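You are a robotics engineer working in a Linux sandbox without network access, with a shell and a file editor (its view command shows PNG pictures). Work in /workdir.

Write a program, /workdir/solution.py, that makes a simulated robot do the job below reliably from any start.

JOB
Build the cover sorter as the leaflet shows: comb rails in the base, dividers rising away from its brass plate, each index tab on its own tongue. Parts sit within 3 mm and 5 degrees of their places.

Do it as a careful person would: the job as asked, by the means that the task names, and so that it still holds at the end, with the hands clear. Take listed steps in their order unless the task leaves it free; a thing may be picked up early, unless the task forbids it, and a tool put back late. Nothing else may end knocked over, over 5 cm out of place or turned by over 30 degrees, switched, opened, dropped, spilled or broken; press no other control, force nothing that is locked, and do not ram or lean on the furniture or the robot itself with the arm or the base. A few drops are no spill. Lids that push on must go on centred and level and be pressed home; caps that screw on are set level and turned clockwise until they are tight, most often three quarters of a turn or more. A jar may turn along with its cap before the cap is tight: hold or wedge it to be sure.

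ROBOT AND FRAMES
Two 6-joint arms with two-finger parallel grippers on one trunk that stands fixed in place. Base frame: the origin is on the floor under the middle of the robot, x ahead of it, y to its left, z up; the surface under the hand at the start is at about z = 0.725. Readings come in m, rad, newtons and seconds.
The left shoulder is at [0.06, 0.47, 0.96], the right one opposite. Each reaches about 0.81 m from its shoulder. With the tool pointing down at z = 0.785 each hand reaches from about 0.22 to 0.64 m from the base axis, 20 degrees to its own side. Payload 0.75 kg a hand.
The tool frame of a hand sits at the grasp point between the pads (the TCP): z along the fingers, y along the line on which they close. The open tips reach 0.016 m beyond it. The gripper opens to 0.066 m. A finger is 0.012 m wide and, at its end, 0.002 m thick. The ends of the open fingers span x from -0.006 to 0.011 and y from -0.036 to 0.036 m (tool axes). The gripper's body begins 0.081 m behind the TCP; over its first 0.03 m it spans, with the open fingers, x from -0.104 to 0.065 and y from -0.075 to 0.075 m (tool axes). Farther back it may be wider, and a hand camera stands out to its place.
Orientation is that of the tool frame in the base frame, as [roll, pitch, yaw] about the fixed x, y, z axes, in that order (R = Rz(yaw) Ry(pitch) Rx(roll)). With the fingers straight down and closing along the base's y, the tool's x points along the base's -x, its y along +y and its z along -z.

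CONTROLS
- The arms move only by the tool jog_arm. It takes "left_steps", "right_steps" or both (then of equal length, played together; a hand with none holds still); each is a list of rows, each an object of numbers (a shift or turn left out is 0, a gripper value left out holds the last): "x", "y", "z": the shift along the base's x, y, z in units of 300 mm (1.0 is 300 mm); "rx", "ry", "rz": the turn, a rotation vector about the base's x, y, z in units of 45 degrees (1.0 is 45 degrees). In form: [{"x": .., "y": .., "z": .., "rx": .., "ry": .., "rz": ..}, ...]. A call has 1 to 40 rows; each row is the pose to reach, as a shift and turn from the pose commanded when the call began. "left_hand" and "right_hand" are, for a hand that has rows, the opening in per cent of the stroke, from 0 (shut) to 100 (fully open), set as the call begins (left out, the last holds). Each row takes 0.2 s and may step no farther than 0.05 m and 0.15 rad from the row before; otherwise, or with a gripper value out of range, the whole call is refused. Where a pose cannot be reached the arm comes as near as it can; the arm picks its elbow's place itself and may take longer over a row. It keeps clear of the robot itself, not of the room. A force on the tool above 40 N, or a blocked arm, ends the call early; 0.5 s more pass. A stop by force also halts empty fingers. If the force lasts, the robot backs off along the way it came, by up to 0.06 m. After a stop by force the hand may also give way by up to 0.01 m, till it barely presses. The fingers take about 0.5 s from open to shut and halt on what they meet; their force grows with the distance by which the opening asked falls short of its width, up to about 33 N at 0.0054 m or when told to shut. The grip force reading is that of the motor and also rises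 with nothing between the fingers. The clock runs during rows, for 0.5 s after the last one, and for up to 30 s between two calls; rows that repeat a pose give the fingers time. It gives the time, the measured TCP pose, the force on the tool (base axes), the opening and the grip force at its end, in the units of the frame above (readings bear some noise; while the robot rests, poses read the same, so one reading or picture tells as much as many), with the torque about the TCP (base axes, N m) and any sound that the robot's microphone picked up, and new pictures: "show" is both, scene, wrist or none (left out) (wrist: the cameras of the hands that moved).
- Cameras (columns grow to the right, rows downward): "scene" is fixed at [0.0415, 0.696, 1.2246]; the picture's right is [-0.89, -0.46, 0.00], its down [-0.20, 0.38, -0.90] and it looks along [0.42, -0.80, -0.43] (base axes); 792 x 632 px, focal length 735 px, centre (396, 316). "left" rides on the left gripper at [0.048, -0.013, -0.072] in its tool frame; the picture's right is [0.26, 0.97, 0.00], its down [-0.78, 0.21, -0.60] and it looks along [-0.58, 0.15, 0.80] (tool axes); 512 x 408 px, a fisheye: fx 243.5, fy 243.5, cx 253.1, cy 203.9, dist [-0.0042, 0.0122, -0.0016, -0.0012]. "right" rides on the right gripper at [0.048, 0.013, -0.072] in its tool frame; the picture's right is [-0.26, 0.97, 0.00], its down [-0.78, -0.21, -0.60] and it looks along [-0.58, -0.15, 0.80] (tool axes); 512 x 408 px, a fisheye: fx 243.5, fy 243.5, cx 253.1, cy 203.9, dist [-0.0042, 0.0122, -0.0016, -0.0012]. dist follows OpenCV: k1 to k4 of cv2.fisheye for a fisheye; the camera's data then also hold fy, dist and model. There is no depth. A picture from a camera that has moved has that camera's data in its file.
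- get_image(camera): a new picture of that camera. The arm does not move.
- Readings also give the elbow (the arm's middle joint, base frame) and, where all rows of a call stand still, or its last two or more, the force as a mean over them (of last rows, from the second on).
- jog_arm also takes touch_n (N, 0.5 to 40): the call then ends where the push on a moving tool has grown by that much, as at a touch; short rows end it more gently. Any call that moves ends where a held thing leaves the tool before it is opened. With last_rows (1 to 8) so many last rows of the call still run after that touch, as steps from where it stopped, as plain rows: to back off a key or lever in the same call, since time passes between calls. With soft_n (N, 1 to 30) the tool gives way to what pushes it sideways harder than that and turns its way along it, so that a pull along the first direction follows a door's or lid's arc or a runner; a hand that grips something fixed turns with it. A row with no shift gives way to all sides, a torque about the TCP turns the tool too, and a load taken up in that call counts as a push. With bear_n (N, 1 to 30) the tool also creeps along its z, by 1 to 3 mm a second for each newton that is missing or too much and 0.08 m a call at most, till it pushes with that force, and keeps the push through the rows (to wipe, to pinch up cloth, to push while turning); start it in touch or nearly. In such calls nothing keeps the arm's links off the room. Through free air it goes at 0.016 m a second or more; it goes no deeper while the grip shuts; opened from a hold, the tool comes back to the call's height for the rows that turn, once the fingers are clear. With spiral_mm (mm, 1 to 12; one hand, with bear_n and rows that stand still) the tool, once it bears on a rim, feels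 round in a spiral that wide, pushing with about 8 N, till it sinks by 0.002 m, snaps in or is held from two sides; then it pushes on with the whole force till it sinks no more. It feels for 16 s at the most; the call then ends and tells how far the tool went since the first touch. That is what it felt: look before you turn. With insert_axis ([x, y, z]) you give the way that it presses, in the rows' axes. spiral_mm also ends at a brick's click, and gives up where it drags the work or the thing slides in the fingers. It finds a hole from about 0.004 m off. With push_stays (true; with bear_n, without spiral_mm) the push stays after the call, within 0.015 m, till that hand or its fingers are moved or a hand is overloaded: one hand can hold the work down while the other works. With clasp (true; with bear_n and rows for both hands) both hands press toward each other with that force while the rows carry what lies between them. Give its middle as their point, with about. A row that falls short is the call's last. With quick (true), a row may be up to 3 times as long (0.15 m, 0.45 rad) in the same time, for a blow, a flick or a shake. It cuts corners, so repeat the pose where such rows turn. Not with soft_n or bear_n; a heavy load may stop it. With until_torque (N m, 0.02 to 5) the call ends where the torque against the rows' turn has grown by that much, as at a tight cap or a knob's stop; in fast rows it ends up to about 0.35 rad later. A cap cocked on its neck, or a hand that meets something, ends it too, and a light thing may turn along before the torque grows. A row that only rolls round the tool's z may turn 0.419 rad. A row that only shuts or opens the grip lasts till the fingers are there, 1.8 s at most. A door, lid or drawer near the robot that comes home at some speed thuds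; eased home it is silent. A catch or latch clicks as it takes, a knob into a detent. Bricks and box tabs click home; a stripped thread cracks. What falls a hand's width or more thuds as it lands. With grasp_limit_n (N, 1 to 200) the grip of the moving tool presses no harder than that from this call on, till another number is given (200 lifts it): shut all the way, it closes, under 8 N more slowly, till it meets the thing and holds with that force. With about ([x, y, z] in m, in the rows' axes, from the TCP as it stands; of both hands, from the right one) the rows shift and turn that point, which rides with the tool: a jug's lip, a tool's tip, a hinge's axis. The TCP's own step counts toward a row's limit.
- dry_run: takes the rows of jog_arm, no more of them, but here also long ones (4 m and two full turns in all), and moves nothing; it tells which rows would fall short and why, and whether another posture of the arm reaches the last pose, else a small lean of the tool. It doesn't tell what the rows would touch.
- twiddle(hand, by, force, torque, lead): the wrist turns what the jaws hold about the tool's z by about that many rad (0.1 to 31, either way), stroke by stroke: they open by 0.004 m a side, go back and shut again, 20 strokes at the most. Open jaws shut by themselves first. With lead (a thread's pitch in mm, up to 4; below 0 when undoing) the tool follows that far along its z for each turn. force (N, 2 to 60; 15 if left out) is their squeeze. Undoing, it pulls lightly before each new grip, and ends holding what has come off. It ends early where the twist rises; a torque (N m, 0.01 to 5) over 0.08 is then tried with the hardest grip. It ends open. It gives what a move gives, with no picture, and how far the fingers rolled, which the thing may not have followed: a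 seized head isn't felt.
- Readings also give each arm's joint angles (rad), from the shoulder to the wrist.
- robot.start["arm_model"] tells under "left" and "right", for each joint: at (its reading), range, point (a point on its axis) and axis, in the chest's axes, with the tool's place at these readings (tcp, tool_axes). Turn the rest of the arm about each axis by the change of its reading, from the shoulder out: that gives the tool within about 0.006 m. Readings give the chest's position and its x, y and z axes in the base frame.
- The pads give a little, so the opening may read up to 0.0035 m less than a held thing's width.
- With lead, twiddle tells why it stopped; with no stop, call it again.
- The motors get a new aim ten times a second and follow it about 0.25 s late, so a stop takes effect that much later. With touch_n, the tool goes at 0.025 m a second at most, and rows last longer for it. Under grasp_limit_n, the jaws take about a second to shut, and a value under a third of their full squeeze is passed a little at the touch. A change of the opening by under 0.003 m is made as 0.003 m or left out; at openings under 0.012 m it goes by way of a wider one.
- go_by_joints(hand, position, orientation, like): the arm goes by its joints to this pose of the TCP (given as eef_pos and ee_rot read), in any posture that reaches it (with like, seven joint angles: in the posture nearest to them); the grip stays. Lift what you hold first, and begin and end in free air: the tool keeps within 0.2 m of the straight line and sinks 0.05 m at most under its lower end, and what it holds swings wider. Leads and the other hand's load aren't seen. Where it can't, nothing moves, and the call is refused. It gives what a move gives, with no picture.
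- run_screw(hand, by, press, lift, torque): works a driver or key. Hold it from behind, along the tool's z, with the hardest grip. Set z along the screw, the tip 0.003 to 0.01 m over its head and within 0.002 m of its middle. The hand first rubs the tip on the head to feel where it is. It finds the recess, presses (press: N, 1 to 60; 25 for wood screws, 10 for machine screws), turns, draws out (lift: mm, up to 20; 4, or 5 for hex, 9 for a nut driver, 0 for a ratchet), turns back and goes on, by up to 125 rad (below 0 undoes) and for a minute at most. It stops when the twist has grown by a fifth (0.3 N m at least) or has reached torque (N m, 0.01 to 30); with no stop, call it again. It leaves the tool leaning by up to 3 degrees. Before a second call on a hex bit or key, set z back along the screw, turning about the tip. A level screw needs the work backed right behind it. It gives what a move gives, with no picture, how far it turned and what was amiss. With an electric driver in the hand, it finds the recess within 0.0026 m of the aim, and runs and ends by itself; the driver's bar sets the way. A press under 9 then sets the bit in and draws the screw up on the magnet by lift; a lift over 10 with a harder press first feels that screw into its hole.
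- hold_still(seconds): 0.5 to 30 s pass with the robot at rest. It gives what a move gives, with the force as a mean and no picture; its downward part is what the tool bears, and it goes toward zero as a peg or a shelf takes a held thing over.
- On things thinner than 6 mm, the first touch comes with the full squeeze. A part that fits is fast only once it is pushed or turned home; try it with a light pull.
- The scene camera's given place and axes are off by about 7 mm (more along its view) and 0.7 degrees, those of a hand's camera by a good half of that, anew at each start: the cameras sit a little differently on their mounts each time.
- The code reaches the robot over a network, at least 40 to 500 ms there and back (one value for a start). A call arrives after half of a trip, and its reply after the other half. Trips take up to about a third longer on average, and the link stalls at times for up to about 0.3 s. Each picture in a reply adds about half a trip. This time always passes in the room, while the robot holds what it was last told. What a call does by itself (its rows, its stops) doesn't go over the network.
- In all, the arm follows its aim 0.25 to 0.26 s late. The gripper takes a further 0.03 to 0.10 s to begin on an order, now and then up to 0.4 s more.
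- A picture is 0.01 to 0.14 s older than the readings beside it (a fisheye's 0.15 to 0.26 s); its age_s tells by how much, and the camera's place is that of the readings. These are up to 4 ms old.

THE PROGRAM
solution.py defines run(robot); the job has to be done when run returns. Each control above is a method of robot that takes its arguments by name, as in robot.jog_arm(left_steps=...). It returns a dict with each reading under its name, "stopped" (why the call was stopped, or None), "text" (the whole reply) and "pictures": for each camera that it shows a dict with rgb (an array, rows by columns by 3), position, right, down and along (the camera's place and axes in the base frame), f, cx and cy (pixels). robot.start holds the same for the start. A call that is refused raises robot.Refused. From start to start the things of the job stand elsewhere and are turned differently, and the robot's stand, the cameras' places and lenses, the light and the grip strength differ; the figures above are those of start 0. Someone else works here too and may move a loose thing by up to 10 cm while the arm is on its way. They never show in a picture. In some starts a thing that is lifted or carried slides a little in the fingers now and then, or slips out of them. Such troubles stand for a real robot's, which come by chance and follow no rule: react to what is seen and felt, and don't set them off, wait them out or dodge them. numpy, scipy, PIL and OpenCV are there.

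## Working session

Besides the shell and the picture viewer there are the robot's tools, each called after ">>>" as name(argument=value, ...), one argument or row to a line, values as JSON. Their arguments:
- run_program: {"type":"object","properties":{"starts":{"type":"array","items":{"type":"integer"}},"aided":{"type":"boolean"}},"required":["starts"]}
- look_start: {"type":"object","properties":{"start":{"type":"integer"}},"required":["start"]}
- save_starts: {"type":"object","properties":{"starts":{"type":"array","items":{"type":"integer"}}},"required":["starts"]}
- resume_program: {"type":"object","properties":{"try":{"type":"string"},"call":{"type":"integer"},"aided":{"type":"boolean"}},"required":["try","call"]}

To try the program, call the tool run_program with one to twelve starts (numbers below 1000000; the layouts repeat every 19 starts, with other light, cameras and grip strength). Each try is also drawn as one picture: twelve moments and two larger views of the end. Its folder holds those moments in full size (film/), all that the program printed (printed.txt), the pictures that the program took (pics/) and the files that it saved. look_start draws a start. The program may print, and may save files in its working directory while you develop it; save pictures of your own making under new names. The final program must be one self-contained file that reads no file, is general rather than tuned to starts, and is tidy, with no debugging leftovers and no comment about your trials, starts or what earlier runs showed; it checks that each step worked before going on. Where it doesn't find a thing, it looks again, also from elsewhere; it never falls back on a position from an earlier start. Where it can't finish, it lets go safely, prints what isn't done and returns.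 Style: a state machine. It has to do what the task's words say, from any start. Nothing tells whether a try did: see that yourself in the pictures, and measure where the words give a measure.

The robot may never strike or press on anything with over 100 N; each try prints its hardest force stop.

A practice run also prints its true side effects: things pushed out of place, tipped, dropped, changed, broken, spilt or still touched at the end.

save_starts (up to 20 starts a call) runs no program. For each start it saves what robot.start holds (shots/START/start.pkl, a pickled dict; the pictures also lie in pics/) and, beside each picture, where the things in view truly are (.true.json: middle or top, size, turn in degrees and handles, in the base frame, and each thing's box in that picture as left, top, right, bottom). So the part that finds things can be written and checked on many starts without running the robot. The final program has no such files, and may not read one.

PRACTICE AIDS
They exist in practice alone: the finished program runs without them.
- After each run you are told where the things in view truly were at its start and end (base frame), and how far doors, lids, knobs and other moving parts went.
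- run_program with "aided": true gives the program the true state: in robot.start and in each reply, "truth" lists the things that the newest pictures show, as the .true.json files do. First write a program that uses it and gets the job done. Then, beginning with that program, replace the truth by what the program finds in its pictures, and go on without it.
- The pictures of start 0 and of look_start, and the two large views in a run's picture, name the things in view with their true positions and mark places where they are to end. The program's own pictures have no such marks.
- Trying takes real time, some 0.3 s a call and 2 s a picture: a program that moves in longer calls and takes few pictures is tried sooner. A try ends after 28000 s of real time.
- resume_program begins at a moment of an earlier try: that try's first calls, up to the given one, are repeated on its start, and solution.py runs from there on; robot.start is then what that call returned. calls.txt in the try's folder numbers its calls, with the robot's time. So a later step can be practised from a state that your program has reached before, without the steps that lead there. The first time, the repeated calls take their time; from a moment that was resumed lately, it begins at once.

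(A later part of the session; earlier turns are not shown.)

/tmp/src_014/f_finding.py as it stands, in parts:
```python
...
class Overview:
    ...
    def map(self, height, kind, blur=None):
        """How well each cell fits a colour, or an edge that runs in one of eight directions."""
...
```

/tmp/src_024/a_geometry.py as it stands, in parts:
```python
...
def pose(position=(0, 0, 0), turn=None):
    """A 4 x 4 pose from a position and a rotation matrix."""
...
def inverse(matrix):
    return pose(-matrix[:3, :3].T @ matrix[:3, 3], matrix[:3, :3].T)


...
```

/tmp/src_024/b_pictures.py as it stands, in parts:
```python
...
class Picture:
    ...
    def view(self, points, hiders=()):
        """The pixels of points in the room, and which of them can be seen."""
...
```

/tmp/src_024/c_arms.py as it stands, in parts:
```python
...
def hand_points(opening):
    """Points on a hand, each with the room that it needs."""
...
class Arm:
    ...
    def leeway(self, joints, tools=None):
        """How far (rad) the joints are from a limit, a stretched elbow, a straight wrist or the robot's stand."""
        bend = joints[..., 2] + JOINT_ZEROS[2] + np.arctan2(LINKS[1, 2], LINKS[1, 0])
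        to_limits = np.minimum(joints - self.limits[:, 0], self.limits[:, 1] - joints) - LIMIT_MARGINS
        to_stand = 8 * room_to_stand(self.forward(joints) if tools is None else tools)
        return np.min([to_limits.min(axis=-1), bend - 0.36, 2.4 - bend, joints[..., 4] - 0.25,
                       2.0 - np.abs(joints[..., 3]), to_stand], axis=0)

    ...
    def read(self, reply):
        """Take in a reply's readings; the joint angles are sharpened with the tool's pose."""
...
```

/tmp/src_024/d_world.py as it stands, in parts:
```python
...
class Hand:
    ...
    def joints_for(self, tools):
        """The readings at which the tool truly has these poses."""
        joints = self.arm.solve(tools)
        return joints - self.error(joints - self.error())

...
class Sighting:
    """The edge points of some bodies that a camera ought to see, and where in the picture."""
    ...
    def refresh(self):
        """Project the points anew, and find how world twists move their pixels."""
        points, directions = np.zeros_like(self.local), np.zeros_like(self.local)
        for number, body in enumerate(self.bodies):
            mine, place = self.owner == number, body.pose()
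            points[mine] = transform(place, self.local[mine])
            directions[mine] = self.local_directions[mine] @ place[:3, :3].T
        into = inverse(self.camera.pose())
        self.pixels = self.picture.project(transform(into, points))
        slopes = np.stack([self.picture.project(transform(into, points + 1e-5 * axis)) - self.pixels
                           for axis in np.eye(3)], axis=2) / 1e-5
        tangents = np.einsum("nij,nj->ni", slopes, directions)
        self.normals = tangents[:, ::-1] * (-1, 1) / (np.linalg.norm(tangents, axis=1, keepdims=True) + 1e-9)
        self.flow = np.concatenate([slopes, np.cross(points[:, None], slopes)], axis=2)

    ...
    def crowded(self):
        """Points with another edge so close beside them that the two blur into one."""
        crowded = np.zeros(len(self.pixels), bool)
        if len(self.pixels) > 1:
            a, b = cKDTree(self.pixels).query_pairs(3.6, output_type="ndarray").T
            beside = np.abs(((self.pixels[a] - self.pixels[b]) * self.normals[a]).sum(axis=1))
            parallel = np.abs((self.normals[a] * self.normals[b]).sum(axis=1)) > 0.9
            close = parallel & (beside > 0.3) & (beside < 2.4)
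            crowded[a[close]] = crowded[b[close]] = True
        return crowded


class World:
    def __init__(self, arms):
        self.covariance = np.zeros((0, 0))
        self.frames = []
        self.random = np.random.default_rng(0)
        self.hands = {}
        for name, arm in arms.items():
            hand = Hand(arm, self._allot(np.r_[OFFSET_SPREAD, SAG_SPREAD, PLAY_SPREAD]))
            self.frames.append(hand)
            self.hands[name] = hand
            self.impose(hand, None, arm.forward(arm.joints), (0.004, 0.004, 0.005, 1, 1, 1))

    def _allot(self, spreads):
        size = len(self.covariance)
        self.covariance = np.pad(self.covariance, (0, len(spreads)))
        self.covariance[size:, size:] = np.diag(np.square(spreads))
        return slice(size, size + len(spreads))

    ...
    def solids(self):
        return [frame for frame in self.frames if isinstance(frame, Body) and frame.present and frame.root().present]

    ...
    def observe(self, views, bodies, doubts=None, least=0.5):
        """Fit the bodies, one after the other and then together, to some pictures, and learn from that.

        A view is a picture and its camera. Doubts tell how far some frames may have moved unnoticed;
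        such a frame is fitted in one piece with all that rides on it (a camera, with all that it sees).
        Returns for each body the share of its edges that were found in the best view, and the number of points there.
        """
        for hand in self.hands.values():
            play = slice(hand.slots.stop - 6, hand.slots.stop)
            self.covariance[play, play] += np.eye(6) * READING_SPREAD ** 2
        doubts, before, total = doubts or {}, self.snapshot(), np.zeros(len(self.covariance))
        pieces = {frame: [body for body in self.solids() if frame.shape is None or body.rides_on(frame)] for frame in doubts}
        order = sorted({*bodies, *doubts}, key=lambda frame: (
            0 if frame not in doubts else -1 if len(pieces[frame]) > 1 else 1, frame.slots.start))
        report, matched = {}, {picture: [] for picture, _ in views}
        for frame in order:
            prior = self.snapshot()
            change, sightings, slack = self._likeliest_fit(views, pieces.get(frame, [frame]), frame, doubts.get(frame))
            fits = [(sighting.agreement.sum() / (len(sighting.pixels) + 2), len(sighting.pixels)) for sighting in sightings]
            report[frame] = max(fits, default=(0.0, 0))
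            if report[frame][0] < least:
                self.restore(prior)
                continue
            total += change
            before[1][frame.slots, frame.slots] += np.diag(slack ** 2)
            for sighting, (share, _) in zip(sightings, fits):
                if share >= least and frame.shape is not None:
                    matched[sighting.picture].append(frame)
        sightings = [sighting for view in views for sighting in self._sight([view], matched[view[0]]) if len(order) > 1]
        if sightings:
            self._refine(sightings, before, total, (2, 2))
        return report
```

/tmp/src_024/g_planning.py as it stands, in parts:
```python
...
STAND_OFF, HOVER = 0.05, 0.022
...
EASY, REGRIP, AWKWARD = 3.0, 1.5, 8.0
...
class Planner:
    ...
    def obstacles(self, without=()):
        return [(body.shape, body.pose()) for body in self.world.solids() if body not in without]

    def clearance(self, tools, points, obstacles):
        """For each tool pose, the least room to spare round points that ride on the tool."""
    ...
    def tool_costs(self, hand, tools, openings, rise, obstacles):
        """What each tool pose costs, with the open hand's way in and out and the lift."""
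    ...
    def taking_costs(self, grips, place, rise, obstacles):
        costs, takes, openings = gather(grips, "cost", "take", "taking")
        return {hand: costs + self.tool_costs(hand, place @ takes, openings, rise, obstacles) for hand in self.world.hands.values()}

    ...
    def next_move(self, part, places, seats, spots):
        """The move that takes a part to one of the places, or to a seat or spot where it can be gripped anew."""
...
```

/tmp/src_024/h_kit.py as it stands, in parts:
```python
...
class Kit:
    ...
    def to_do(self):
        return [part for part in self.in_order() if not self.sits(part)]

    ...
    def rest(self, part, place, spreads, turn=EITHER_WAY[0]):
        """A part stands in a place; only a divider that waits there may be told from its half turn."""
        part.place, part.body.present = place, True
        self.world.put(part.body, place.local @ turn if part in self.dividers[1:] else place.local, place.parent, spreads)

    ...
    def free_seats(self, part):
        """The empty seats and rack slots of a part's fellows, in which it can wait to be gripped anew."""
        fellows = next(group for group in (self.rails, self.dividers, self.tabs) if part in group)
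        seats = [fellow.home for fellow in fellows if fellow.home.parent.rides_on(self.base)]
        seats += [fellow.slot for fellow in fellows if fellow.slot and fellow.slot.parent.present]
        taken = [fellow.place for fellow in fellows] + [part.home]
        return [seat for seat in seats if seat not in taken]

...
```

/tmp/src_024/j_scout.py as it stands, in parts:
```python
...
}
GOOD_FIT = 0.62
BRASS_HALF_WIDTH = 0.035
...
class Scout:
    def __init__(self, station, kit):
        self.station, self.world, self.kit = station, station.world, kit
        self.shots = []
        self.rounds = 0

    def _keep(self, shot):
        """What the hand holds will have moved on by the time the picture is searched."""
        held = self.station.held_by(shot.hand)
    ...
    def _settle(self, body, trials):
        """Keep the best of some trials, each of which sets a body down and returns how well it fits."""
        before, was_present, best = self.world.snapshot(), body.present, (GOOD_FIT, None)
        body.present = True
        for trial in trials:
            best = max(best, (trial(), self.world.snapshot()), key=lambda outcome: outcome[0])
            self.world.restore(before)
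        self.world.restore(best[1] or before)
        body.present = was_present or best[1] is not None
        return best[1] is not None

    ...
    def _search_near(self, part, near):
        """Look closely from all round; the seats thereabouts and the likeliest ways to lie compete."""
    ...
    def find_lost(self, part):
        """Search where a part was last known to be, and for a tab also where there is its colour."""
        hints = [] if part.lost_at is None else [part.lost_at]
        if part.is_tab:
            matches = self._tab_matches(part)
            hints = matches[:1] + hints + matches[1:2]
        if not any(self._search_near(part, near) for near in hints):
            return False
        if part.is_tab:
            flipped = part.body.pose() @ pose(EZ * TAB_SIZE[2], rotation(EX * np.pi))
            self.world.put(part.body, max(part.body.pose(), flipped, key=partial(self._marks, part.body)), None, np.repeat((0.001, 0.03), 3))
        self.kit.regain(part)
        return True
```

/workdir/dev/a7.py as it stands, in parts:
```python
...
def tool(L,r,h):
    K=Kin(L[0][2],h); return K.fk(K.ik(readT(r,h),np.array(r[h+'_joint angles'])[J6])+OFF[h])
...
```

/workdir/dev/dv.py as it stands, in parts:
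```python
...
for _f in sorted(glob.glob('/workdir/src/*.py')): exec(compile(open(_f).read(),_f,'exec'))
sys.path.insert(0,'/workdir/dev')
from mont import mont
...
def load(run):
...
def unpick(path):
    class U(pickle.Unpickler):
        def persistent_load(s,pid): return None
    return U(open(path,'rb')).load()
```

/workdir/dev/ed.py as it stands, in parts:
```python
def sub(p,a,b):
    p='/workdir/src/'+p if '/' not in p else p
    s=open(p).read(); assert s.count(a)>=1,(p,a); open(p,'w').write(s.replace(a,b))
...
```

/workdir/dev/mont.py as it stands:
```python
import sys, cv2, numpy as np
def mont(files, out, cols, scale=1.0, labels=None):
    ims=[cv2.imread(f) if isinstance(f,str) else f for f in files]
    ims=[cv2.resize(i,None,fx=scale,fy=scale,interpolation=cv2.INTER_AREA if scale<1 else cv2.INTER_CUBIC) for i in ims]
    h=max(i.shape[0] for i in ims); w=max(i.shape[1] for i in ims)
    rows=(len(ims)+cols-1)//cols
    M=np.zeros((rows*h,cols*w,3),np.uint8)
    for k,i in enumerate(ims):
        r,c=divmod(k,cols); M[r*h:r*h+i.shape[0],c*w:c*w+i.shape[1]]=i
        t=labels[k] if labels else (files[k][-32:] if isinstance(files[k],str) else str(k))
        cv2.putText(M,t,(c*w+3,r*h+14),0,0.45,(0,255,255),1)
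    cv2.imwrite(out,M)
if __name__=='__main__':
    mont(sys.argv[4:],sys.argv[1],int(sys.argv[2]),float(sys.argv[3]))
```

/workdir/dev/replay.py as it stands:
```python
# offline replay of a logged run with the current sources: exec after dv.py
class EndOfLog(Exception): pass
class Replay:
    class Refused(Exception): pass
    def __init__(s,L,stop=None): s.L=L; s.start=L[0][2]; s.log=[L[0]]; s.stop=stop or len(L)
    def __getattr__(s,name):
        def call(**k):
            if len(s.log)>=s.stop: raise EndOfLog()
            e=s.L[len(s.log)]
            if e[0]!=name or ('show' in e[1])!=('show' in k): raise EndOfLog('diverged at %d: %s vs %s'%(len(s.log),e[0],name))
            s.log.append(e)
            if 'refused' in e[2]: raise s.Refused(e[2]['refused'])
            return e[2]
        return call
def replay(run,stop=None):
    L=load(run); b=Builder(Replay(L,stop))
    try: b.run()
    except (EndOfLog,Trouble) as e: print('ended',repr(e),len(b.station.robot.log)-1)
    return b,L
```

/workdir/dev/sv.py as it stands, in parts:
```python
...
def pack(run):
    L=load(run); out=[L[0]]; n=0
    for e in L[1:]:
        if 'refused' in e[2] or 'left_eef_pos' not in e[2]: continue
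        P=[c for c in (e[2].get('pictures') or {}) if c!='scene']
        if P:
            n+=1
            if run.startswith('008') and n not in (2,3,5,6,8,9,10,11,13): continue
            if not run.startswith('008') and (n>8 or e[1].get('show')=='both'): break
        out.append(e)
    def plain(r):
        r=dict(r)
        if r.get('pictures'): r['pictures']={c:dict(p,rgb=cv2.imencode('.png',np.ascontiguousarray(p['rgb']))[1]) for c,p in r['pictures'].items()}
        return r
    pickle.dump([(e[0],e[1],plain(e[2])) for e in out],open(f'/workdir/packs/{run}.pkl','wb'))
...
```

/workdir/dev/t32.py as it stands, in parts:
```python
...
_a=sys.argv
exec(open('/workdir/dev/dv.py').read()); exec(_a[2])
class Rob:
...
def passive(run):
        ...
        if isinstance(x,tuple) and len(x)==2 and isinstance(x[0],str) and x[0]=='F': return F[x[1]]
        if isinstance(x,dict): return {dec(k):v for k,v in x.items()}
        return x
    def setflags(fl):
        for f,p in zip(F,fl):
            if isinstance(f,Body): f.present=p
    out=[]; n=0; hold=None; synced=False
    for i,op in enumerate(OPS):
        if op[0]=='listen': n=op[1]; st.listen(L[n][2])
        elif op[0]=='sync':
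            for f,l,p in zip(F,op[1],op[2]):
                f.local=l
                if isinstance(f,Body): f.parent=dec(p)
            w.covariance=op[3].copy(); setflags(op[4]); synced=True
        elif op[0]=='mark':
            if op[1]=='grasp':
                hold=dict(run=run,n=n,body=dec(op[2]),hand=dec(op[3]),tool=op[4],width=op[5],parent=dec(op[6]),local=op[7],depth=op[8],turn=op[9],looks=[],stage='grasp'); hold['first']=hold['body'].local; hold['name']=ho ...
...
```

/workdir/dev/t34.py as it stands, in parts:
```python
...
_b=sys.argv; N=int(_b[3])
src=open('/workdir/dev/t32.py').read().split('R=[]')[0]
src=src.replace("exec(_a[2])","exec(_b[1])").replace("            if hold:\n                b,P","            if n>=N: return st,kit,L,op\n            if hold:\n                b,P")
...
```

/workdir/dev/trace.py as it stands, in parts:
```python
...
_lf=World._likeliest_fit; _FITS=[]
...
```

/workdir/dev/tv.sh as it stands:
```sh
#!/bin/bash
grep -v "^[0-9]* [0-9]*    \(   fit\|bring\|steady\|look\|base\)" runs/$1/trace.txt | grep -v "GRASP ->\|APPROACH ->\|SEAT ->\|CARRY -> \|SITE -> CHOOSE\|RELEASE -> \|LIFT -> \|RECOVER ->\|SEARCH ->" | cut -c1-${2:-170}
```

```bash
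cd /workdir; cat > /tmp/p6.py <<'EOF'
import sys; sys.path.insert(0,'/workdir/dev')
from ed import *
sub('j_scout.py','GOOD_FIT = 0.62','GOOD_FIT, FAIR_FIT = 0.62, 0.5')
sub('j_scout.py','''        self.rounds = 0

''','''        self.rounds = 0
        self.least_fit = GOOD_FIT

''')
sub('j_scout.py','body.present, (GOOD_FIT, None)','body.present, (self.least_fit, None)')
sub('j_scout.py','''        """Search where a part was last known to be, and for a tab also where there is its colour."""''','''        """Search where a part was last known to be, and for a tab also where there is its colour.

        Glare washes edges out, so each search in vain makes the next one a little less strict.
        """''')
sub('j_scout.py','''        if not any(self._search_near(part, near) for near in hints):
            return False
''','''        found = any(self._search_near(part, near) for near in hints)
        self.least_fit = GOOD_FIT if found else max(FAIR_FIT, self.least_fit - 0.02)
        if not found:
            return False
''')
EOF
python /tmp/p6.py; for r in runs/0{14,15,16,17,18,19,20,21,24}_*; do if [ -f $r/trace.txt ]; then grep -H TROUBLE $r/trace.txt | cut -c1-150; fi; done | head -50; dev/tv.sh 023_start6 | head -20 | cut -c1-170;  python - <<'EOF'
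exec(open('/workdir/dev/dv.py').read())
L=load('023_start6'); last=None
for n,e in enumerate(L[:200]):
    for t in e[2].get('truth') or []:
        if 'base' in t['name']:
            s=(np.round(np.array(t['centre'])*1000).tolist(),t['yaw'],t.get('tilt'))
            if last is None or np.abs(np.subtract(s[0],last[0])).max()>3: print(n,s,np.round(e[2]['left_eef_pos'],3),np.round(e[2]['right_eef_pos'],3)); last=s
EOF
```

```text
runs/014_start22/trace.txt:31 90 SURVEY TROUBLE Trouble('the brass plate is not found')
runs/014_start24/trace.txt:585 1360 CARRY TROUBLE Trouble('the purple tab has slipped out of the fingers')
runs/014_start28/trace.txt:564 1505 SEAT TROUBLE Trouble('the orange tab is not where it should be')
runs/014_start29/trace.txt:20 38 SURVEY TROUBLE Trouble('not found: comb rail, comb rail')
runs/014_start29/trace.txt:38 100 SURVEY TROUBLE Trouble('not found: comb rail, comb rail')
runs/014_start29/trace.txt:56 151 SURVEY TROUBLE Trouble('not found: comb rail, comb rail')
runs/014_start29/trace.txt:74 218 SURVEY TROUBLE Trouble('not found: comb rail, comb rail')
runs/014_start29/trace.txt:92 276 SURVEY TROUBLE Trouble('not found: comb rail, comb rail')
runs/014_start29/trace.txt:110 333 SURVEY TROUBLE Trouble('not found: comb rail, comb rail')
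runs/014_start29/trace.txt:128 390 SURVEY TROUBLE Trouble('not found: comb rail, comb rail')
runs/014_start29/trace.txt:146 455 SURVEY TROUBLE Trouble('not found: comb rail, comb rail')
runs/014_start31/trace.txt:401 948 LIFT TROUBLE Trouble('the divider 1 has slipped out of the fingers')
runs/020_start29/trace.txt:33 119 SURVEY TROUBLE Trouble('the brass plate is not found')
runs/020_start29/trace.txt:62 207 SURVEY TROUBLE Trouble('the brass plate is not found')
runs/020_start29/trace.txt:92 301 SURVEY TROUBLE Trouble('the brass plate is not found')
runs/020_start29/trace.txt:121 392 SURVEY TROUBLE Trouble('the brass plate is not found')
runs/020_start29/trace.txt:150 483 SURVEY TROUBLE Trouble('the brass plate is not found')
runs/020_start44/trace.txt:38 138 CARRY TROUBLE Trouble('the base is not where it should be')
runs/020_start44/trace.txt:385 909 CHOOSE TROUBLE Trouble('no hand can move the divider 1')
runs/020_start44/trace.txt:404 962 CHOOSE TROUBLE Trouble('no hand can move the divider 1')
runs/020_start44/trace.txt:423 1017 CHOOSE TROUBLE Trouble('no hand can move the divider 1')
runs/020_start44/trace.txt:442 1072 CHOOSE TROUBLE Trouble('no hand can move the divider 1')
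runs/020_start44/trace.txt:461 1131 CHOOSE TROUBLE Trouble('no hand can move the divider 1')
runs/020_start44/trace.txt:480 1192 CHOOSE TROUBLE Trouble('no hand can move the divider 1')
runs/020_start44/trace.txt:499 1247 CHOOSE TROUBLE Trouble('no hand can move the divider 1')
runs/020_start44/trace.txt:518 1302 CHOOSE TROUBLE Trouble('no hand can move the divider 1')
runs/021_start56/trace.txt:30 94 APPROACH TROUBLE Trouble('the left arm was stopped (out of reach)')
runs/024_start95/trace.txt:114 266 CARRY TROUBLE Trouble('the comb rail has slipped out of the fingers')
runs/024_start95/trace.txt:423 851 CARRY TROUBLE Trouble('the divider 1 has slipped out of the fingers')
24 84 SURVEY -> SEARCH base [404.0 -43.3 724.9] -90.5
24 84 CHOOSE -> APPROACH comb rail left grip [-19.3 0.0 43.4][ 0.34  0.   -0.94] cost 1.8 home False goal [404.7 44.7 736.9] -0
38 117 LIFT TROUBLE Trouble('the comb rail has slipped out of the fingers')
59 162 SURVEY -> SEARCH base [403.6 -43.2 724.8] -90.5
69 212    search comb rail [389.2 156.1 799.0] True [0.79 0.79 0.79 0.27 0.27] [393.0 242.7 729.2] up [ 0.08 -1.   -0.  ]
69 212 CHOOSE TROUBLE Trouble('the comb rail cannot be brought to its place')
88 265 SURVEY -> SEARCH base [402.6 -43.6 724.8] -90.7
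88 265 SITE -> APPROACH base left grip [-98.2 3.5 30.5][ 0.  0. -1.] cost 0.0 home False goal [387.6 -55.6 725.0] -91
109 316 SLIDE -> SITE base [384.0 -60.9 725.7] -90.6
109 316 CHOOSE TROUBLE Trouble('the comb rail cannot be brought to its place')
127 358 SURVEY -> SEARCH base [336.0 -59.6 725.0] -90.7
127 358 SITE -> APPROACH base left grip [-98.2 3.5 30.5][ 0.  0. -1.] cost 0.0 home False goal [381.0 -59.6 725.0] -91
149 412 SLIDE -> SITE base [376.5 -58.7 725.2] -93.1
149 412 CHOOSE TROUBLE Trouble('the comb rail cannot be brought to its place')
167 454 SURVEY -> SEARCH base [376.6 -58.5 725.1] -93.2
167 454 CHOOSE TROUBLE Trouble('the comb rail cannot be brought to its place')
186 508 SURVEY -> SEARCH base [376.6 -58.5 725.0] -93.2
186 508 CHOOSE TROUBLE Trouble('the comb rail cannot be brought to its place')
205 559 SURVEY -> SEARCH base [376.5 -58.5 725.0] -93.2
205 559 CHOOSE TROUBLE Trouble('the comb rail cannot be brought to its place')
0 ([402.0, -40.0, 735.0], -90.0, 0) [0.278 0.083 1.056] [ 0.319 -0.155  1.055]
90 ([373.0, -31.0, 735.0], -90.0, 0) [0.406 0.06  0.803] [ 0.333 -0.388  1.05 ]
91 ([355.0, -26.0, 735.0], -90.0, 0) [0.406 0.061 0.802] [ 0.333 -0.388  1.05 ]
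98 ([351.0, -37.0, 735.0], -90.0, 0) [0.405 0.065 0.754] [ 0.333 -0.388  1.05 ]
99 ([344.0, -48.0, 735.0], -89.0, 0) [0.397 0.054 0.753] [ 0.333 -0.388  1.05 ]
102 ([339.0, -54.0, 735.0], -90.0, 0) [0.392 0.048 0.753] [ 0.332 -0.388  1.051]
136 ([344.0, -59.0, 735.0], -92.0, 0) [0.353 0.042 0.755] [ 0.333 -0.387  1.049]
137 ([350.0, -58.0, 735.0], -92.0, 0) [0.36  0.044 0.755] [ 0.333 -0.387  1.049]
139 ([362.0, -54.0, 735.0], -93.0, 0) [0.372 0.047 0.755] [ 0.333 -0.387  1.049]
140 ([366.0, -54.0, 735.0], -93.0, 0) [0.377 0.047 0.754] [ 0.333 -0.387  1.049]
141 ([375.0, -55.0, 735.0], -93.0, 0) [0.385 0.046 0.754] [ 0.333 -0.387  1.05 ]
```

```bash
cd /workdir; awk '$1>=88 && $1<=127' runs/023_start6/trace.txt | cut -c1-250 | sed 's/\(red\|orange\|yellow\|green\|blue\|purple\|d[1-7]\):[^ ]* *//g' | head -50
```

```text
88 265       fit camera:s92/2014
88 265 SURVEY -> SEARCH base [402.6 -43.6 724.8] -90.7
88 265 SEARCH -> SITE 
88 265 SITE -> APPROACH base left grip [-98.2 3.5 30.5][ 0.  0. -1.] cost 0.0 home False goal [387.6 -55.6 725.0] -91
91 286       fit railR:98/129+s86/53 drack:s95/149 rail:88/161+s79/191 rail:87/120+s100/12 base!:80/250+s53/400
93 290       fit railR:98/138+s91/39 drack:s96/149 rail:84/160+s81/167 rail:85/69+s100/11 base:80/135+s53/385
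95 294 APPROACH -> GRASP tool off [-0.5 -0.5 0.7] [1.8 -1.9 1.0] w 17.8
96 295 GRASP -> SLIDE tool off [-0.6 -0.4 1.0] [1.4 -1.6 0.9] w 13.3
100 302       fit railR:81/115+s91/37 drack:s95/149 rail:76/86+s85/115 rail:95/22+s100/9 base:77/114+s57/374
100 302    base [391.4 -51.6 725.3] -89.9 hand [396.2 46.6 754.7] w 13.3
104 307       fit railR:100/94+s88/56 drack:s96/149 rail:62/67+s87/113 rail:84/19+s100/9 base:81/115+s53/371
104 307    base [384.1 -59.6 725.5] -90.3 hand [389.0 38.5 754.9] w 13.3
106 310       fit railR:100/94+s94/57 drack:s95/149 rail:63/70+s88/114 rail:96/19+s100/9 base:77/117+s55/376
106 310    base [385.0 -60.2 726.1] -90.3 hand [389.1 37.9 756.1] w 13.3
109 316       fit railR:98/114+s80/67 drack:s96/149 rail:78/161+s81/185 rail:89/98+s100/13 base:85/188+s55/398
109 316 SLIDE -> SITE base [384.0 -60.9 725.7] -90.6
109 316 SITE -> CHOOSE 
109 316 CHOOSE TROUBLE Trouble('the comb rail cannot be brought to its place')
109 316 RECOVER -> SURVEY 
126 358       fit base:98/199
126 358       fit base:100/129
126 358       fit base:99/188
126 358       fit base:100/116
126 358       fit base:100/84
126 358       fit base:75/107
126 358       fit 
126 358       fit 
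126 358       fit railR:67/76 rail:83/98
126 358       fit railR:95/70 rail:100/79
126 358       fit 
126 358       fit railR:100/45 rail:81/93
126 358       fit railR:96/27 rail:86/50
126 358       fit railR:100/33 rail:84/49
126 358       fit rail:90/10
126 358       fit 
126 358       fit drack:93/68 
126 358       fit drack:96/28 
126 358       fit drack:90/65 
126 358       fit 
126 358       fit 
126 358       fit 
126 358       fit 
126 358       fit 
126 358       fit base:99/200 drack:96/28 
126 358       fit base:100/129 railR:100/33 drack:90/65 rail:86/49 
126 358       fit base:100/188 railR:95/70 rail:100/79 rail:88/151 
126 358       fit base:100/116 railR:68/76 rail:83/98 rail:81/154 
126 358       fit base:100/84 railR:96/27 rail:86/50 rail:89/83 
126 358       fit base:75/105 drack:94/68 
126 358       fit railR:100/45 rail:81/93 rail:92/126 
```

```bash
cd /workdir; export OMP_NUM_THREADS=1; (python dev/t31.py /tmp/src_023 023_start6 e12b,e12,e13 > /tmp/r1.out 2>&1; python dev/t31.py /tmp/src_024 024_start85 - >> /tmp/r1.out 2>&1 ) & (python dev/t31.py /tmp/src_024 024_start95 - > /tmp/r2.out 2>&1; python dev/t31.py /tmp/src_024 024_start113 - >> /tmp/r2.out 2>&1) ; wait; tail -n2 /tmp/r1.out /tmp/r2.out
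cat > dev/t35.py <<'EOF'
# direction-wise agreement of every fit in a passive replay: python dev/t35.py RUN
import sys
_b=sys.argv
exec(open('/workdir/dev/t32.py').read().split('R=[]')[0].replace("exec(_a[2])","").replace("n=op[1]; st.listen","n=op[1]; NOW[0]=n; st.listen"))
NOW=[0]; ROWS=[]; _lf=World._likeliest_fit
def lf(s,views,piece,frame,spreads):
    r=_lf(s,views,piece,frame,spreads)
    if frame.shape is not None and frame.name!='fingers':
        row=[]
        for x in r[1]:
            d=np.zeros_like(x.local)
            for k,b in enumerate(x.bodies): d[x.owner==k]=x.local_directions[x.owner==k]@(inverse(frame.pose())@b.pose())[:3,:3].T
            ax=np.abs(d).argmax(axis=1); row.append((x.camera.parent is None,[(int((ax==a).sum()),float(x.agreement[ax==a].sum())) for a in range(3)]))
        ROWS.append((NOW[0],frame.name,spreads is not None,len(piece),isinstance(frame.parent,Hand),row))
    return r
World._likeliest_fit=lf
passive(_b[1]); pickle.dump(ROWS,open('/workdir/ops/dir_%s.pkl'%_b[1],'wb'))
EOF
```

```text
==> /tmp/r1.out <==
023_start6 364
024_start85 1057

==> /tmp/r2.out <==
024_start95 1155
024_start113 1149
```

```bash
cd /workdir; export OMP_NUM_THREADS=1; (for r in 023_start6 024_start85 024_start95 024_start113 022_start44 023_start17 023_start29 022_start14; do echo $r; done | xargs -n1 -P2 python dev/t35.py > /tmp/t35.out 2>&1 &) ; sleep 560; cat /tmp/t35.out; ls ops/dir*
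```

```text
    023_start17 369 the base is not where it should be
    023_start29 105 the base is not where it should be
ops/dir_022_start14.pkl
ops/dir_022_start44.pkl
ops/dir_023_start17.pkl
ops/dir_023_start29.pkl
ops/dir_023_start6.pkl
ops/dir_024_start113.pkl
ops/dir_024_start85.pkl
ops/dir_024_start95.pkl
```

```bash
cd /workdir; cat > dev/t36.py <<'EOF'
import pickle,glob,numpy as np,collections
np.set_printoptions(precision=2,suppress=True,linewidth=190)
S=collections.defaultdict(list)
for f in sorted(glob.glob('/workdir/ops/dir_*.pkl')):
    run=f[-15:-4]
    for n,name,doubt,size,held,row in pickle.load(open(f,'rb')):
        if not row: continue
        A=np.array([r[1] for r in row]); best=max(a[:,1].sum()/(a[:,0].sum()+2) for a in A); P=A.sum(0); main=P[:,0].argmax(); rest=np.delete(P,main,0).sum(0)
        kind='tab' if 'tab' in name else 'divider' if name[:7]=='divider' and 'rack' not in name else name
        hor=[a for a in (0,1) if a!=main]; w=min((P[a] for a in hor),key=lambda p:p[1]/max(p[0],1))
        S[kind,'held' if held else 'doubt' if doubt else 'plain'].append((run,n,best,rest[0],rest[1]/max(rest[0],1),w[0],w[1]/max(w[0],1),[np.round(a[:,1]/np.maximum(a[:,0],1),1).tolist()+a[:,0].astype(int).tolist() for a in A]))
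for k,v in sorted(S.items()):
    u=[x for x in v if x[3]>=40 and x[2]>=.4]; q=np.array([x[4] for x in u])
    print(k,len(v),len(u),'across share pct',np.percentile(q,[0,.5,2,10,50]) if len(q) else '')
    if k[0] in('base','rail rack','divider rack') or k[1]!='plain':
        for x in sorted(u,key=lambda x:x[4])[:9 if k[0]=='base' else 3]:
            if x[4]<.6: print('      ',x[0],x[1],'best %.2f across %d %.2f'%x[2:5],x[7])
EOF
python dev/t36.py
```

```text
('base', 'doubt') 594 590 across share pct [0.04 0.07 0.77 0.81 0.86]
       _023_start6 104 best 0.84 across 104 0.04 [[0.0, 0.9, 0.0, 5, 112, 0], [0.1, 0.7, 0.0, 84, 276, 15]]
       _023_start6 91 best 0.80 across 99 0.05 [[0.0, 0.8, 0.0, 9, 239, 0], [0.1, 0.7, 0.0, 80, 309, 10]]
       _023_start6 109 best 0.84 across 100 0.06 [[0.0, 0.9, 0.0, 3, 186, 0], [0.1, 0.7, 0.0, 82, 299, 15]]
       _023_start6 106 best 0.84 across 103 0.07 [[0.0, 0.9, 0.0, 4, 112, 0], [0.1, 0.7, 0.0, 84, 274, 15]]
       _023_start6 93 best 0.83 across 99 0.10 [[0.0, 0.9, 0.0, 4, 134, 0], [0.1, 0.7, 0.3, 80, 291, 15]]
       _023_start6 100 best 0.86 across 100 0.11 [[0.0, 0.9, 0.0, 3, 109, 0], [0.1, 0.7, 0.4, 82, 277, 15]]
('base', 'plain') 590 472 across share pct [0.5  0.58 0.66 0.75 0.89]
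       024_start85 38 best 0.89 across 143 0.50 [[0.3, 0.0, 0.0, 87, 0, 0], [0.8, 0.9, 1.0, 50, 167, 6]]
       024_start85 34 best 0.89 across 142 0.56 [[0.4, 0.0, 0.0, 86, 0, 0], [0.8, 0.9, 1.0, 50, 167, 6]]
       024_start85 240 best 0.83 across 104 0.57 [[0.5, 0.9, 0.0, 64, 57, 0], [0.7, 0.9, 0.9, 31, 114, 9]]
       023_start17 427 best 0.71 across 49 0.59 [[0.5, 0.9, 1.0, 42, 54, 7]]
       023_start17 217 best 0.66 across 57 0.60 [[0.5, 0.7, 1.0, 51, 67, 6]]
('comb rail', 'doubt') 494 318 across share pct [0.67 0.7  0.73 0.78 0.91]
('comb rail', 'held') 90 90 across share pct [0.75 0.75 0.76 0.8  0.89]
('comb rail', 'plain') 1680 834 across share pct [0.54 0.64 0.71 0.77 0.91]
('divider', 'doubt') 395 339 across share pct [0.65 0.68 0.72 0.82 0.91]
('divider', 'held') 305 241 across share pct [0.72 0.72 0.75 0.82 0.93]
('divider', 'plain') 6694 3781 across share pct [0.41 0.53 0.65 0.81 0.94]
('divider rack', 'doubt') 102 102 across share pct [0.63 0.68 0.76 0.84 0.9 ]
('divider rack', 'plain') 873 424 across share pct [0.55 0.66 0.69 0.76 1.  ]
       022_start14 393 best 0.78 across 75 0.55 [[0.9, 0.5, 0.0, 77, 59, 0], [0.0, 0.9, 0.0, 0, 16, 0]]
('rail rack', 'doubt') 31 31 across share pct [0.77 0.77 0.78 0.8  0.87]
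('rail rack', 'plain') 935 430 across share pct [0.67 0.72 0.75 0.87 0.93]
('tab', 'doubt') 243 92 across share pct [0.74 0.77 0.83 0.87 0.94]
('tab', 'held') 243 18 across share pct [0.93 0.93 0.93 0.94 0.98]
('tab', 'plain') 4271 226 across share pct [0.5  0.52 0.58 0.84 0.94]
```

```bash
cd /workdir; cat > /tmp/p7.py <<'EOF'
import sys; sys.path.insert(0,'/workdir/dev')
from ed import *
sub('d_world.py','''        points, directions = np.zeros_like(self.local), np.zeros_like(self.local)
''','''        points, self.directions = np.zeros_like(self.local), np.zeros_like(self.local)
''')
sub('d_world.py','            directions[mine] = self.local_directions','            self.directions[mine] = self.local_directions')
sub('d_world.py','slopes, directions)\n        self.normals','slopes, self.directions)\n        self.normals')
sub('d_world.py','''        return crowded


class World:''','''        return crowded

    def share(self):
        return self.agreement.sum() / (len(self.pixels) + 2)


def share_found(sightings):
    """The share of a thing's points that agree in its best view, and their number.

    Edges fit wherever they slide along themselves, so those that run its main way and the others both have to agree.
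    """
    if not sightings:
        return 0.0, 0
    best = max(sightings, key=Sighting.share)
    directions, agreement = map(np.concatenate, zip(*[(sighting.directions, sighting.agreement) for sighting in sightings]))
    along = np.abs(directions @ np.linalg.eigh(directions.T @ directions)[1][:, -1]) > 0.7
    return min([best.share()] + [2 * agreement[some].mean() for some in (along, ~along) if some.sum() >= 30]), len(best.pixels)


class World:''')
sub('d_world.py','''            fits = [(sighting.agreement.sum() / (len(sighting.pixels) + 2), len(sighting.pixels)) for sighting in sightings]
            report[frame] = max(fits, default=(0.0, 0))
''','''            report[frame] = share_found(sightings)
''')
sub('d_world.py','''            for sighting, (share, _) in zip(sightings, fits):
                if share >= least and frame.shape is not None:''','''            for sighting in sightings:
                if sighting.share() >= least and frame.shape is not None:''')
sub('d_world.py','Returns for each body the share of its edges that were found in the best view, and the number of points there.','Returns for each body the share of its edges that were found, and the number of points in its best view.')
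EOF
python /tmp/p7.py; cat > dev/t37.py <<'EOF'
# moves of things with no hand near: python dev/t37.py runs...
exec(open('/workdir/dev/dv.py').read())
for run in sys.argv[1:]:
    try: L=load(run.split('/')[-1])
    except Exception: continue
    last={}; out=[]
    for n,e in enumerate(L):
        r=e[2]
        if 'left_eef_pos' not in r: continue
        for t in r.get('truth') or []:
            if 'rail' in t['name']: continue
            k=(t['name'],round(t['size'][2]*100)); c=np.array(t['centre'])
            if k in last and last[k][0]>=n-2 and np.linalg.norm(c-last[k][1])>.012 and abs(c[2]-last[k][1][2])<.001 and t['foot_top_z'][0]<.737 and min(r['left_grip_width'],r['right_grip_width'])>.0165:
                out.append((n,k[0][:9],np.round(1000*(c-last[k][1]))[:2].tolist(),np.round(1000*min(np.linalg.norm(r[h+'_eef_pos']-c) for h in('left','right')))))
            last[k]=(n,c)
    print(run[5:],out[:6],flush=True)
EOF
export OMP_NUM_THREADS=1; python dev/t37.py runs/01[3-9]_* runs/02[0-4]_* 2>&1 | grep -v "\[\]$" | cut -c1-250; ls -d runs/01[3-9]_* runs/02[0-4]_* | wc -l
```

```text
020_start44 [(31, 'sorter ba', [-13.0, 3.0], np.float64(169.0)), (32, 'sorter ba', [-57.0, 7.0], np.float64(170.0))]
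022_start16 [(590, 'black thu', [-70.0, 0.0], np.float64(83.0))]
022_start44 [(802, 'black thu', [70.0, 0.0], np.float64(321.0)), (803, 'black thu', [-70.0, 0.0], np.float64(309.0)), (803, 'black thu', [70.0, 0.0], np.float64(332.0)), (804, 'black thu', [-70.0, 0.0], np.float64(309.0)), (804, 'black thu', [70.0, 0
023_start6 [(90, 'sorter ba', [-29.0, 9.0], np.float64(118.0)), (91, 'sorter ba', [-18.0, 5.0], np.float64(121.0))]
57
```

```bash
cd /workdir; export OMP_NUM_THREADS=1; (python dev/t32.py x.1 pass 023_start6 024_start85 022_start44 > /tmp/x1.out 2>&1 &); nice python dev/t22.py 0 3 | cut -c1-120; sleep 100; cat /tmp/x1.out
```

```text
008 1 27s ba98@2 ra87@0 di87@0 re82@0 or87@0 ye85@0 gr80@0 bl92@0 pu77@0 brass [-0.6, -1.96] 
008 13 24s ba93@0 ra85@0 di90@0 re77@0 or84@0 ye74@0 gr82@0 bl83@0 pu71@0 brass [17.07, 0.0] {'yellow': [7.0, 1.0]}
008 17 23s ba95@0 ra84@0 di89@0 re73@0 or80@0 ye85@0 gr75@0 bl84@0 pu83@0 brass [7.89, -21.15] 
008 5 23s ba93@1 ra90@0 di95@0 re75@0 or87@0 ye79@0 gr84@0 bl87@0 pu87@0 brass [23.92, 0.0] 
013 1 25s ba98@0 ra89@0 di90@0 re76@0 or81@0 ye84@0 gr87@0 bl88@0 pu78@0 brass [-1.62, -3.49] 
013 3 24s ba92@0 ra79@0 di97@0 re79@0 or86@0 ye80@0 gr83@0 bl81@0 pu74@0 brass [0.0, -15.09] {'base': [7.0, 1.0], 'rail'
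014 19 26s ba97@0 ra86@0 di93@0 re85@0 or74@0 ye85@0 gr83@0 bl80@0 pu82@0 brass [5.47, 0.0] 
014 24 27s ba95@0 ra87@0 di95@0 re75@0 or86@0 ye86@0 gr86@0 bl88@0 pu84@0 brass [10.45, 0.0] 
014 31 27s ba94@0 ra91@0 di95@0 re81@0 or80@0 ye82@0 gr78@0 bl87@0 pu88@0 brass [9.15, 0.0] 
019 34 27s ba91@0 ra81@0 di94@0 re76@0 or85@0 ye76@0 gr79@0 bl80@0 pu83@0 brass [10.4, 0.0] 
019 54 27s ba93@0 ra92@4 di94@0 re74@0 or72@0 ye84@0 gr84@0 bl83@0 pu82@0 brass [4.49, -4.43] {'divider': [7.0, 1.0], 'o
019 72 26s ba91@0 ra87@0 di95@0 re81@0 or85@0 ye86@0 gr85@0 bl86@0 pu86@0 brass [12.14, 0.0] 
019 93 26s ba95@2 ra82@1 di90@0 re78@0 or81@0 ye78@0 gr78@0 bl85@0 pu78@0 brass [1.88, -29.99] 
392
    023_start6 91 the base is not where it should be
    023_start6 93 the base is not where it should be
    023_start6 100 the base is not where it should be
    023_start6 104 the base is not where it should be
    023_start6 106 the base is not where it should be
    023_start6 109 the base is not where it should be
```

```bash
cd /workdir; cat dev/t30.py dev/replay.py dev/e12.py dev/e12b.py; ls -la /tmp/b_*; dev/tv.sh 023_start18 | grep -i "search\|TROUBLE" | head | cut -c1-200
```

```text
# replay with hooks, pickle the builder at the entry of given states/calls: python dev/t30.py RUN hooks(comma) calls...
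import sys,pickle,copyreg
exec(open('/workdir/dev/dv.py').read())
for h in sys.argv[2].split(','):
    if h!='-': exec(open('/workdir/dev/%s.py'%h).read())
exec(open('/workdir/dev/trace.py').read()); exec(open('/workdir/dev/replay.py').read())
calls=[int(x) for x in sys.argv[3:]]
class Pk(pickle.Pickler):
    def persistent_id(s,o): return 'robot' if isinstance(o,Replay) else None
def hook(name):
    f=getattr(Builder,name)
    def g(s):
        n=len(s.station.robot.log)-1
        if n in calls:
            with open('/tmp/b_%s_%d_%s.pkl'%(sys.argv[1],n,name),'wb') as o: Pk(o).dump(s)
            print('saved',n,name,flush=True)
        return f(s)
    g.__name__=name
    setattr(Builder,name,g)
for n in('search','choose','lift','carry','seat','slide','approach','replan'): hook(n)
t=time.time(); b,L=replay(sys.argv[1],max(calls)+2); print('\n'.join(TR[-5:])); print('cpu',time.time()-t)
# offline replay of a logged run with the current sources: exec after dv.py
class EndOfLog(Exception): pass
class Replay:
    class Refused(Exception): pass
    def __init__(s,L,stop=None): s.L=L; s.start=L[0][2]; s.log=[L[0]]; s.stop=stop or len(L)
    def __getattr__(s,name):
        def call(**k):
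            if len(s.log)>=s.stop: raise EndOfLog()
            e=s.L[len(s.log)]
            if e[0]!=name or ('show' in e[1])!=('show' in k): raise EndOfLog('diverged at %d: %s vs %s'%(len(s.log),e[0],name))
            s.log.append(e)
            if 'refused' in e[2]: raise s.Refused(e[2]['refused'])
            return e[2]
        return call
def replay(run,stop=None):
    L=load(run); b=Builder(Replay(L,stop))
    try: b.run()
    except (EndOfLog,Trouble) as e: print('ended',repr(e),len(b.station.robot.log)-1)
    return b,L


# forced drops within the real job: DROP(builder, rng) gives the victims
_lift0=Builder.lift
def _lift(s):
    st,hand,body=s.station,s.move.hand,s.part.body
    if not hasattr(s,'_victims'):
        s._rnd=np.random.default_rng(int(1e5*abs(s.kit.base.pose()[0,3]))); s._victims=DROP(s,s._rnd)
    if s.part not in s._victims or s.move.place.parent is None: return _lift0(s)
    s._victims.remove(s.part); s.part.place=None
    h=s._rnd.uniform(.028,.05) if s._rnd.random()<.7 else s._rnd.uniform(.06,.1)
    st.guide(hand,pose(EZ*h)@hand.pose(),.005); sg=s._rnd.choice((-1,1))
    off=pose((0,0,.026))@pose((0,0,0),rotation(EX*sg*.3))@pose((0,0,-.026)) if s.part.is_tab else pose((0,sg*.005,0))
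    if hand.arm.leeway(hand.joints_for(body.pose()@off@inverse(body.local)))>0: st.guide(hand,body.pose()@off@inverse(body.local),.005)
    hand.drive.relax(opening=s.move.grip.width+.006,hold=3); print('dropped',body.name,round(h*1000))
    st.guide(hand,pose(EZ*.03)@hand.pose()); hand.drive.relax(opening=0,hold=3)
    st.guide(hand,hand.pose()); return State.CARRY
Builder.lift=_lift

DROP=lambda s,r:[s.kit.rails[r.integers(2)]]*int(r.random()<.6)+[s.kit.dividers[k] for k in r.permutation(7)[:2]]
-rw-r--r-- 1 agent agent  95393389 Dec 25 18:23 /tmp/b_023_start10_357_approach.pkl
-rw-r--r-- 1 agent agent  95374973 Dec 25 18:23 /tmp/b_023_start10_395_approach.pkl
-rw-r--r-- 1 agent agent  95375756 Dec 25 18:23 /tmp/b_023_start10_395_choose.pkl
-rw-r--r-- 1 agent agent 127991561 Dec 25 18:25 /tmp/b_023_start10_695_choose.pkl
-rw-r--r-- 1 agent agent 126990912 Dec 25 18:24 /tmp/b_023_start85_669_lift.pkl
-rw-r--r-- 1 agent agent 128036691 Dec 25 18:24 /tmp/b_023_start85_671_carry.pkl
-rw-r--r-- 1 agent agent 128069947 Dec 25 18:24 /tmp/b_023_start85_675_seat.pkl
-rw-r--r-- 1 agent agent  94747703 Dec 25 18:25 /tmp/b_023_start85_747_search.pkl
21 41 SURVEY -> SEARCH base [461.4 -49.6 725.0] -88.0
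124 296 APPROACH TROUBLE Trouble('the base is not where it should be')
145 342 SURVEY -> SEARCH base [417.8 -35.5 724.9] -103.4
159 386 LIFT TROUBLE Trouble('the comb rail has slipped out of the fingers')
180 432 SURVEY -> SEARCH base [417.7 -35.4 724.9] -103.4
187 461    search comb rail [504.4 149.4 828.5] True [0.91 0.9  0.9  0.23 0.22 0.18 0.19] [507.3 122.8 728.7] up [-0.03 -1.    0.  ]
187 461 CHOOSE TROUBLE Trouble('the comb rail cannot be brought to its place')
205 509 SURVEY -> SEARCH base [417.5 -35.6 724.9] -103.4
226 562 CHOOSE TROUBLE Trouble('the comb rail cannot be brought to its place')
245 612 SURVEY -> SEARCH base [415.9 -48.5 725.1] -98.4
```

```bash
cd /workdir; export OMP_NUM_THREADS=1; rm /tmp/b_023_start85_6* /tmp/b_023_start10_395*; sed 's#/workdir/dev/dv.py#/tmp/dv_old.py#' dev/t30.py > /tmp/t30_old.py; python /tmp/t30_old.py 023_start6 e12b,e12,e13 69 | grep -v fit | cut -c1-150 & python /tmp/t30_old.py 023_start18 e12b,e12,e13 187 | grep -v fit| cut -c1-150; wait; cat > dev/t38.py <<'EOF'
# why no move: python dev/t38.py pickle
exec(open('/workdir/dev/dv.py').read())
def fresh(path):
    b=unpick(path)
    for f in b.world.frames:
        if getattr(f,'shape',None) is not None and not hasattr(f.shape,'radius'): f.shape.radius=0
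    k2=Kit(World({}))
    for p,q in zip(b.kit.rails+b.kit.dividers+b.kit.tabs,k2.rails+k2.dividers+k2.tabs): p.grips=q.grips
    return b
if __name__=='__main__':
  b=fresh(sys.argv[1]); kit,pl=b.kit,b.planner; part=kit.to_do()[0]; P=part.body.pose(); print(part.body.name,P[:3,3],P[:3,:3].T)
  print([(x.name,np.round(x.pose()[:3,3],3).tolist()) for x in b.world.solids() if np.linalg.norm(x.pose()[:3,3]-P[:3,3])<.2])
  obs=pl.obstacles([part.body]); tk=pl.taking_costs(part.grips,P,part.place.depth+HOVER,obs)
  for h,c in tk.items():
    for i,g in enumerate(part.grips):
        if g.cost>=AWKWARD and (P@g.take)[2,2]<0:
            T=(P@g.take)[None]; lw=h.arm.leeway(h.joints_for(T))[0]; cl=pl.clearance(T,hand_points(g.taking),obs)[0]; c0=pl.clearance(T,hand_points(g.taking),[])[0]
            pc=[min(pl.tool_costs(h,(pp.pose()@t@g.tool)[None],np.array([g.leaving]),pp.depth+HOVER,obs)[0] for t in pp.turns) for pp in [part.home]+kit.free_seats(part)]
            if lw>-.3: print(h.name,np.round(g.tool[:3,3]*1000),np.round(T[0,:3,2],2),np.round(T[0,:3,0],1),'take %.1f leeway %.2f clear %.1f table %.1f'%(c[i],lw,1000*cl,1000*c0),np.round(pc,1))
  t=time.time(); m=pl.next_move(part,[part.home],kit.free_seats(part),[]); print(m.cost,time.time()-t)
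EOF
python dev/t38.py /tmp/b_023_start6_69_choose.pkl
```

```text
dropped comb rail 32
lift: the comb rail has slipped out of the fingers
saved 69 choose
choose: the comb rail cannot be brought to its place
ended EndOfLog() 70
69 212 SEARCH -> SITE 
69 212 SITE -> CHOOSE 
69 212 CHOOSE TROUBLE Trouble('the comb rail cannot be brought to its place')
69 212 RECOVER -> SURVEY 
70 228 SURVEY TROUBLE EndOfLog()
cpu 48.902716398239136
base moved by [ -1. -37.]
approach: the base is not where it should be
dropped comb rail 68
lift: the comb rail has slipped out of the fingers
saved 187 choose
choose: the comb rail cannot be brought to its place
ended EndOfLog() 188
187 461 SEARCH -> SITE 
187 461 SITE -> CHOOSE 
187 461 CHOOSE TROUBLE Trouble('the comb rail cannot be brought to its place')
187 461 RECOVER -> SURVEY 
188 474 SURVEY TROUBLE EndOfLog()
cpu 77.83074498176575
comb rail [0.393  0.2427 0.728 ] [[ 0.9967  0.0809  0.    ]
 [-0.      0.      1.    ]
 [ 0.0809 -0.9967  0.    ]]
[('rail rack', [0.386, 0.133, 0.725]), ('comb rail', [0.385, 0.111, 0.735]), ('comb rail', [0.393, 0.243, 0.728]), ('red tab', [0.344, 0.344, 0.725]), ('orange tab', [0.487, 0.278, 0.725]), ('yellow tab', [0.543, 0.283, 0.725]), ('green tab', [0.311, 0.276, 0.725]), ('blue tab', [0.526, 0.189, 0.725]), ('purple tab', [0.503, 0.342, 0.725])]
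left [-92.  16.  47.] [-0.06  0.7  -0.71] [ 0.1 -0.7 -0.7] take inf leeway 0.21 clear -13.2 table 0.2 [0.1 0.  0. ]
left [-92.  16.  46.] [-0.05  0.64 -0.77] [ 0.1 -0.8 -0.6] take inf leeway 0.21 clear -8.1 table 0.2 [1.  0.2 0.1]
left [-92.  16.  44.] [-0.05  0.57 -0.82] [ 0.1 -0.8 -0.6] take inf leeway 0.22 clear -9.9 table 0.2 [inf 2.9 1.4]
left [-92.  16.  43.] [-0.04  0.5  -0.87] [ 0.1 -0.9 -0.5] take inf leeway 0.23 clear -9.5 table 0.2 [inf inf inf]
left [-92.  16.  41.] [-0.03  0.42 -0.91] [ 0.1 -0.9 -0.4] take inf leeway 0.25 clear -9.7 table 0.2 [inf inf inf]
left [-92.  11.  52.] [-0.06  0.7  -0.71] [-0.1  0.7  0.7] take inf leeway 0.25 clear -12.8 table -11.0 [0. 0. 0.]
left [-92.  12.  51.] [-0.05  0.64 -0.77] [-0.1  0.8  0.6] take inf leeway 0.31 clear -15.6 table 0.2 [0.1 0.1 0.1]
left [-92.  12.  50.] [-0.05  0.57 -0.82] [-0.1  0.8  0.6] take inf leeway 0.34 clear -6.0 table 0.2 [0.  0.7 0.2]
left [-92.  13.  49.] [-0.04  0.5  -0.87] [-0.1  0.9  0.5] take inf leeway 0.33 clear -2.8 table 0.2 [0.5 inf 2.1]
left [-92.  13.  47.] [-0.03  0.42 -0.91] [-0.1  0.9  0.4] take inf leeway 0.33 clear -2.5 table 0.2 [inf inf inf]
left [92. 16. 47.] [-0.06  0.7  -0.71] [ 0.1 -0.7 -0.7] take inf leeway -0.24 clear -7.6 table 0.2 [inf  0.  0.]
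left [92. 16. 46.] [-0.05  0.64 -0.77] [ 0.1 -0.8 -0.6] take inf leeway -0.07 clear -9.9 table 0.2 [inf inf 0.4]
left [92. 16. 44.] [-0.05  0.57 -0.82] [ 0.1 -0.8 -0.6] take inf leeway 0.02 clear -7.7 table 0.2 [inf inf inf]
left [92. 16. 43.] [-0.04  0.5  -0.87] [ 0.1 -0.9 -0.5] take inf leeway 0.10 clear -4.7 table 0.2 [inf inf inf]
left [92. 16. 41.] [-0.03  0.42 -0.91] [ 0.1 -0.9 -0.4] take 9.6 leeway 0.17 clear 0.2 table 0.2 [inf inf inf]
left [92. 12. 51.] [-0.05  0.64 -0.77] [-0.1  0.8  0.6] take inf leeway -0.12 clear -8.0 table 0.2 [inf  0.  0.]
left [92. 12. 50.] [-0.05  0.57 -0.82] [-0.1  0.8  0.6] take inf leeway -0.01 clear -8.4 table 0.2 [inf  0.  0.]
left [92. 13. 49.] [-0.04  0.5  -0.87] [-0.1  0.9  0.5] take inf leeway 0.08 clear -7.2 table 0.2 [inf 1.1 0. ]
left [92. 13. 47.] [-0.03  0.42 -0.91] [-0.1  0.9  0.4] take inf leeway 0.15 clear -4.2 table 0.2 [inf inf 0.9]
right [-92.  16.  47.] [-0.06  0.7  -0.71] [ 0.1 -0.7 -0.7] take inf leeway -0.02 clear -13.2 table 0.2 [0.5 0.2 inf]
right [-92.  16.  46.] [-0.05  0.64 -0.77] [ 0.1 -0.8 -0.6] take inf leeway -0.07 clear -8.1 table 0.2 [inf 1.1 inf]
right [-92.  16.  44.] [-0.05  0.57 -0.82] [ 0.1 -0.8 -0.6] take inf leeway -0.26 clear -9.9 table 0.2 [inf inf inf]
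right [-92.  11.  52.] [-0.06  0.7  -0.71] [-0.1  0.7  0.7] take inf leeway -0.01 clear -12.8 table -11.0 [0.3 0.2 inf]
right [-92.  12.  51.] [-0.05  0.64 -0.77] [-0.1  0.8  0.6] take inf leeway -0.05 clear -15.6 table 0.2 [inf 0.2 inf]
right [-92.  12.  50.] [-0.05  0.57 -0.82] [-0.1  0.8  0.6] take inf leeway -0.13 clear -6.0 table 0.2 [inf 0.2 inf]
inf 1.173029899597168
```

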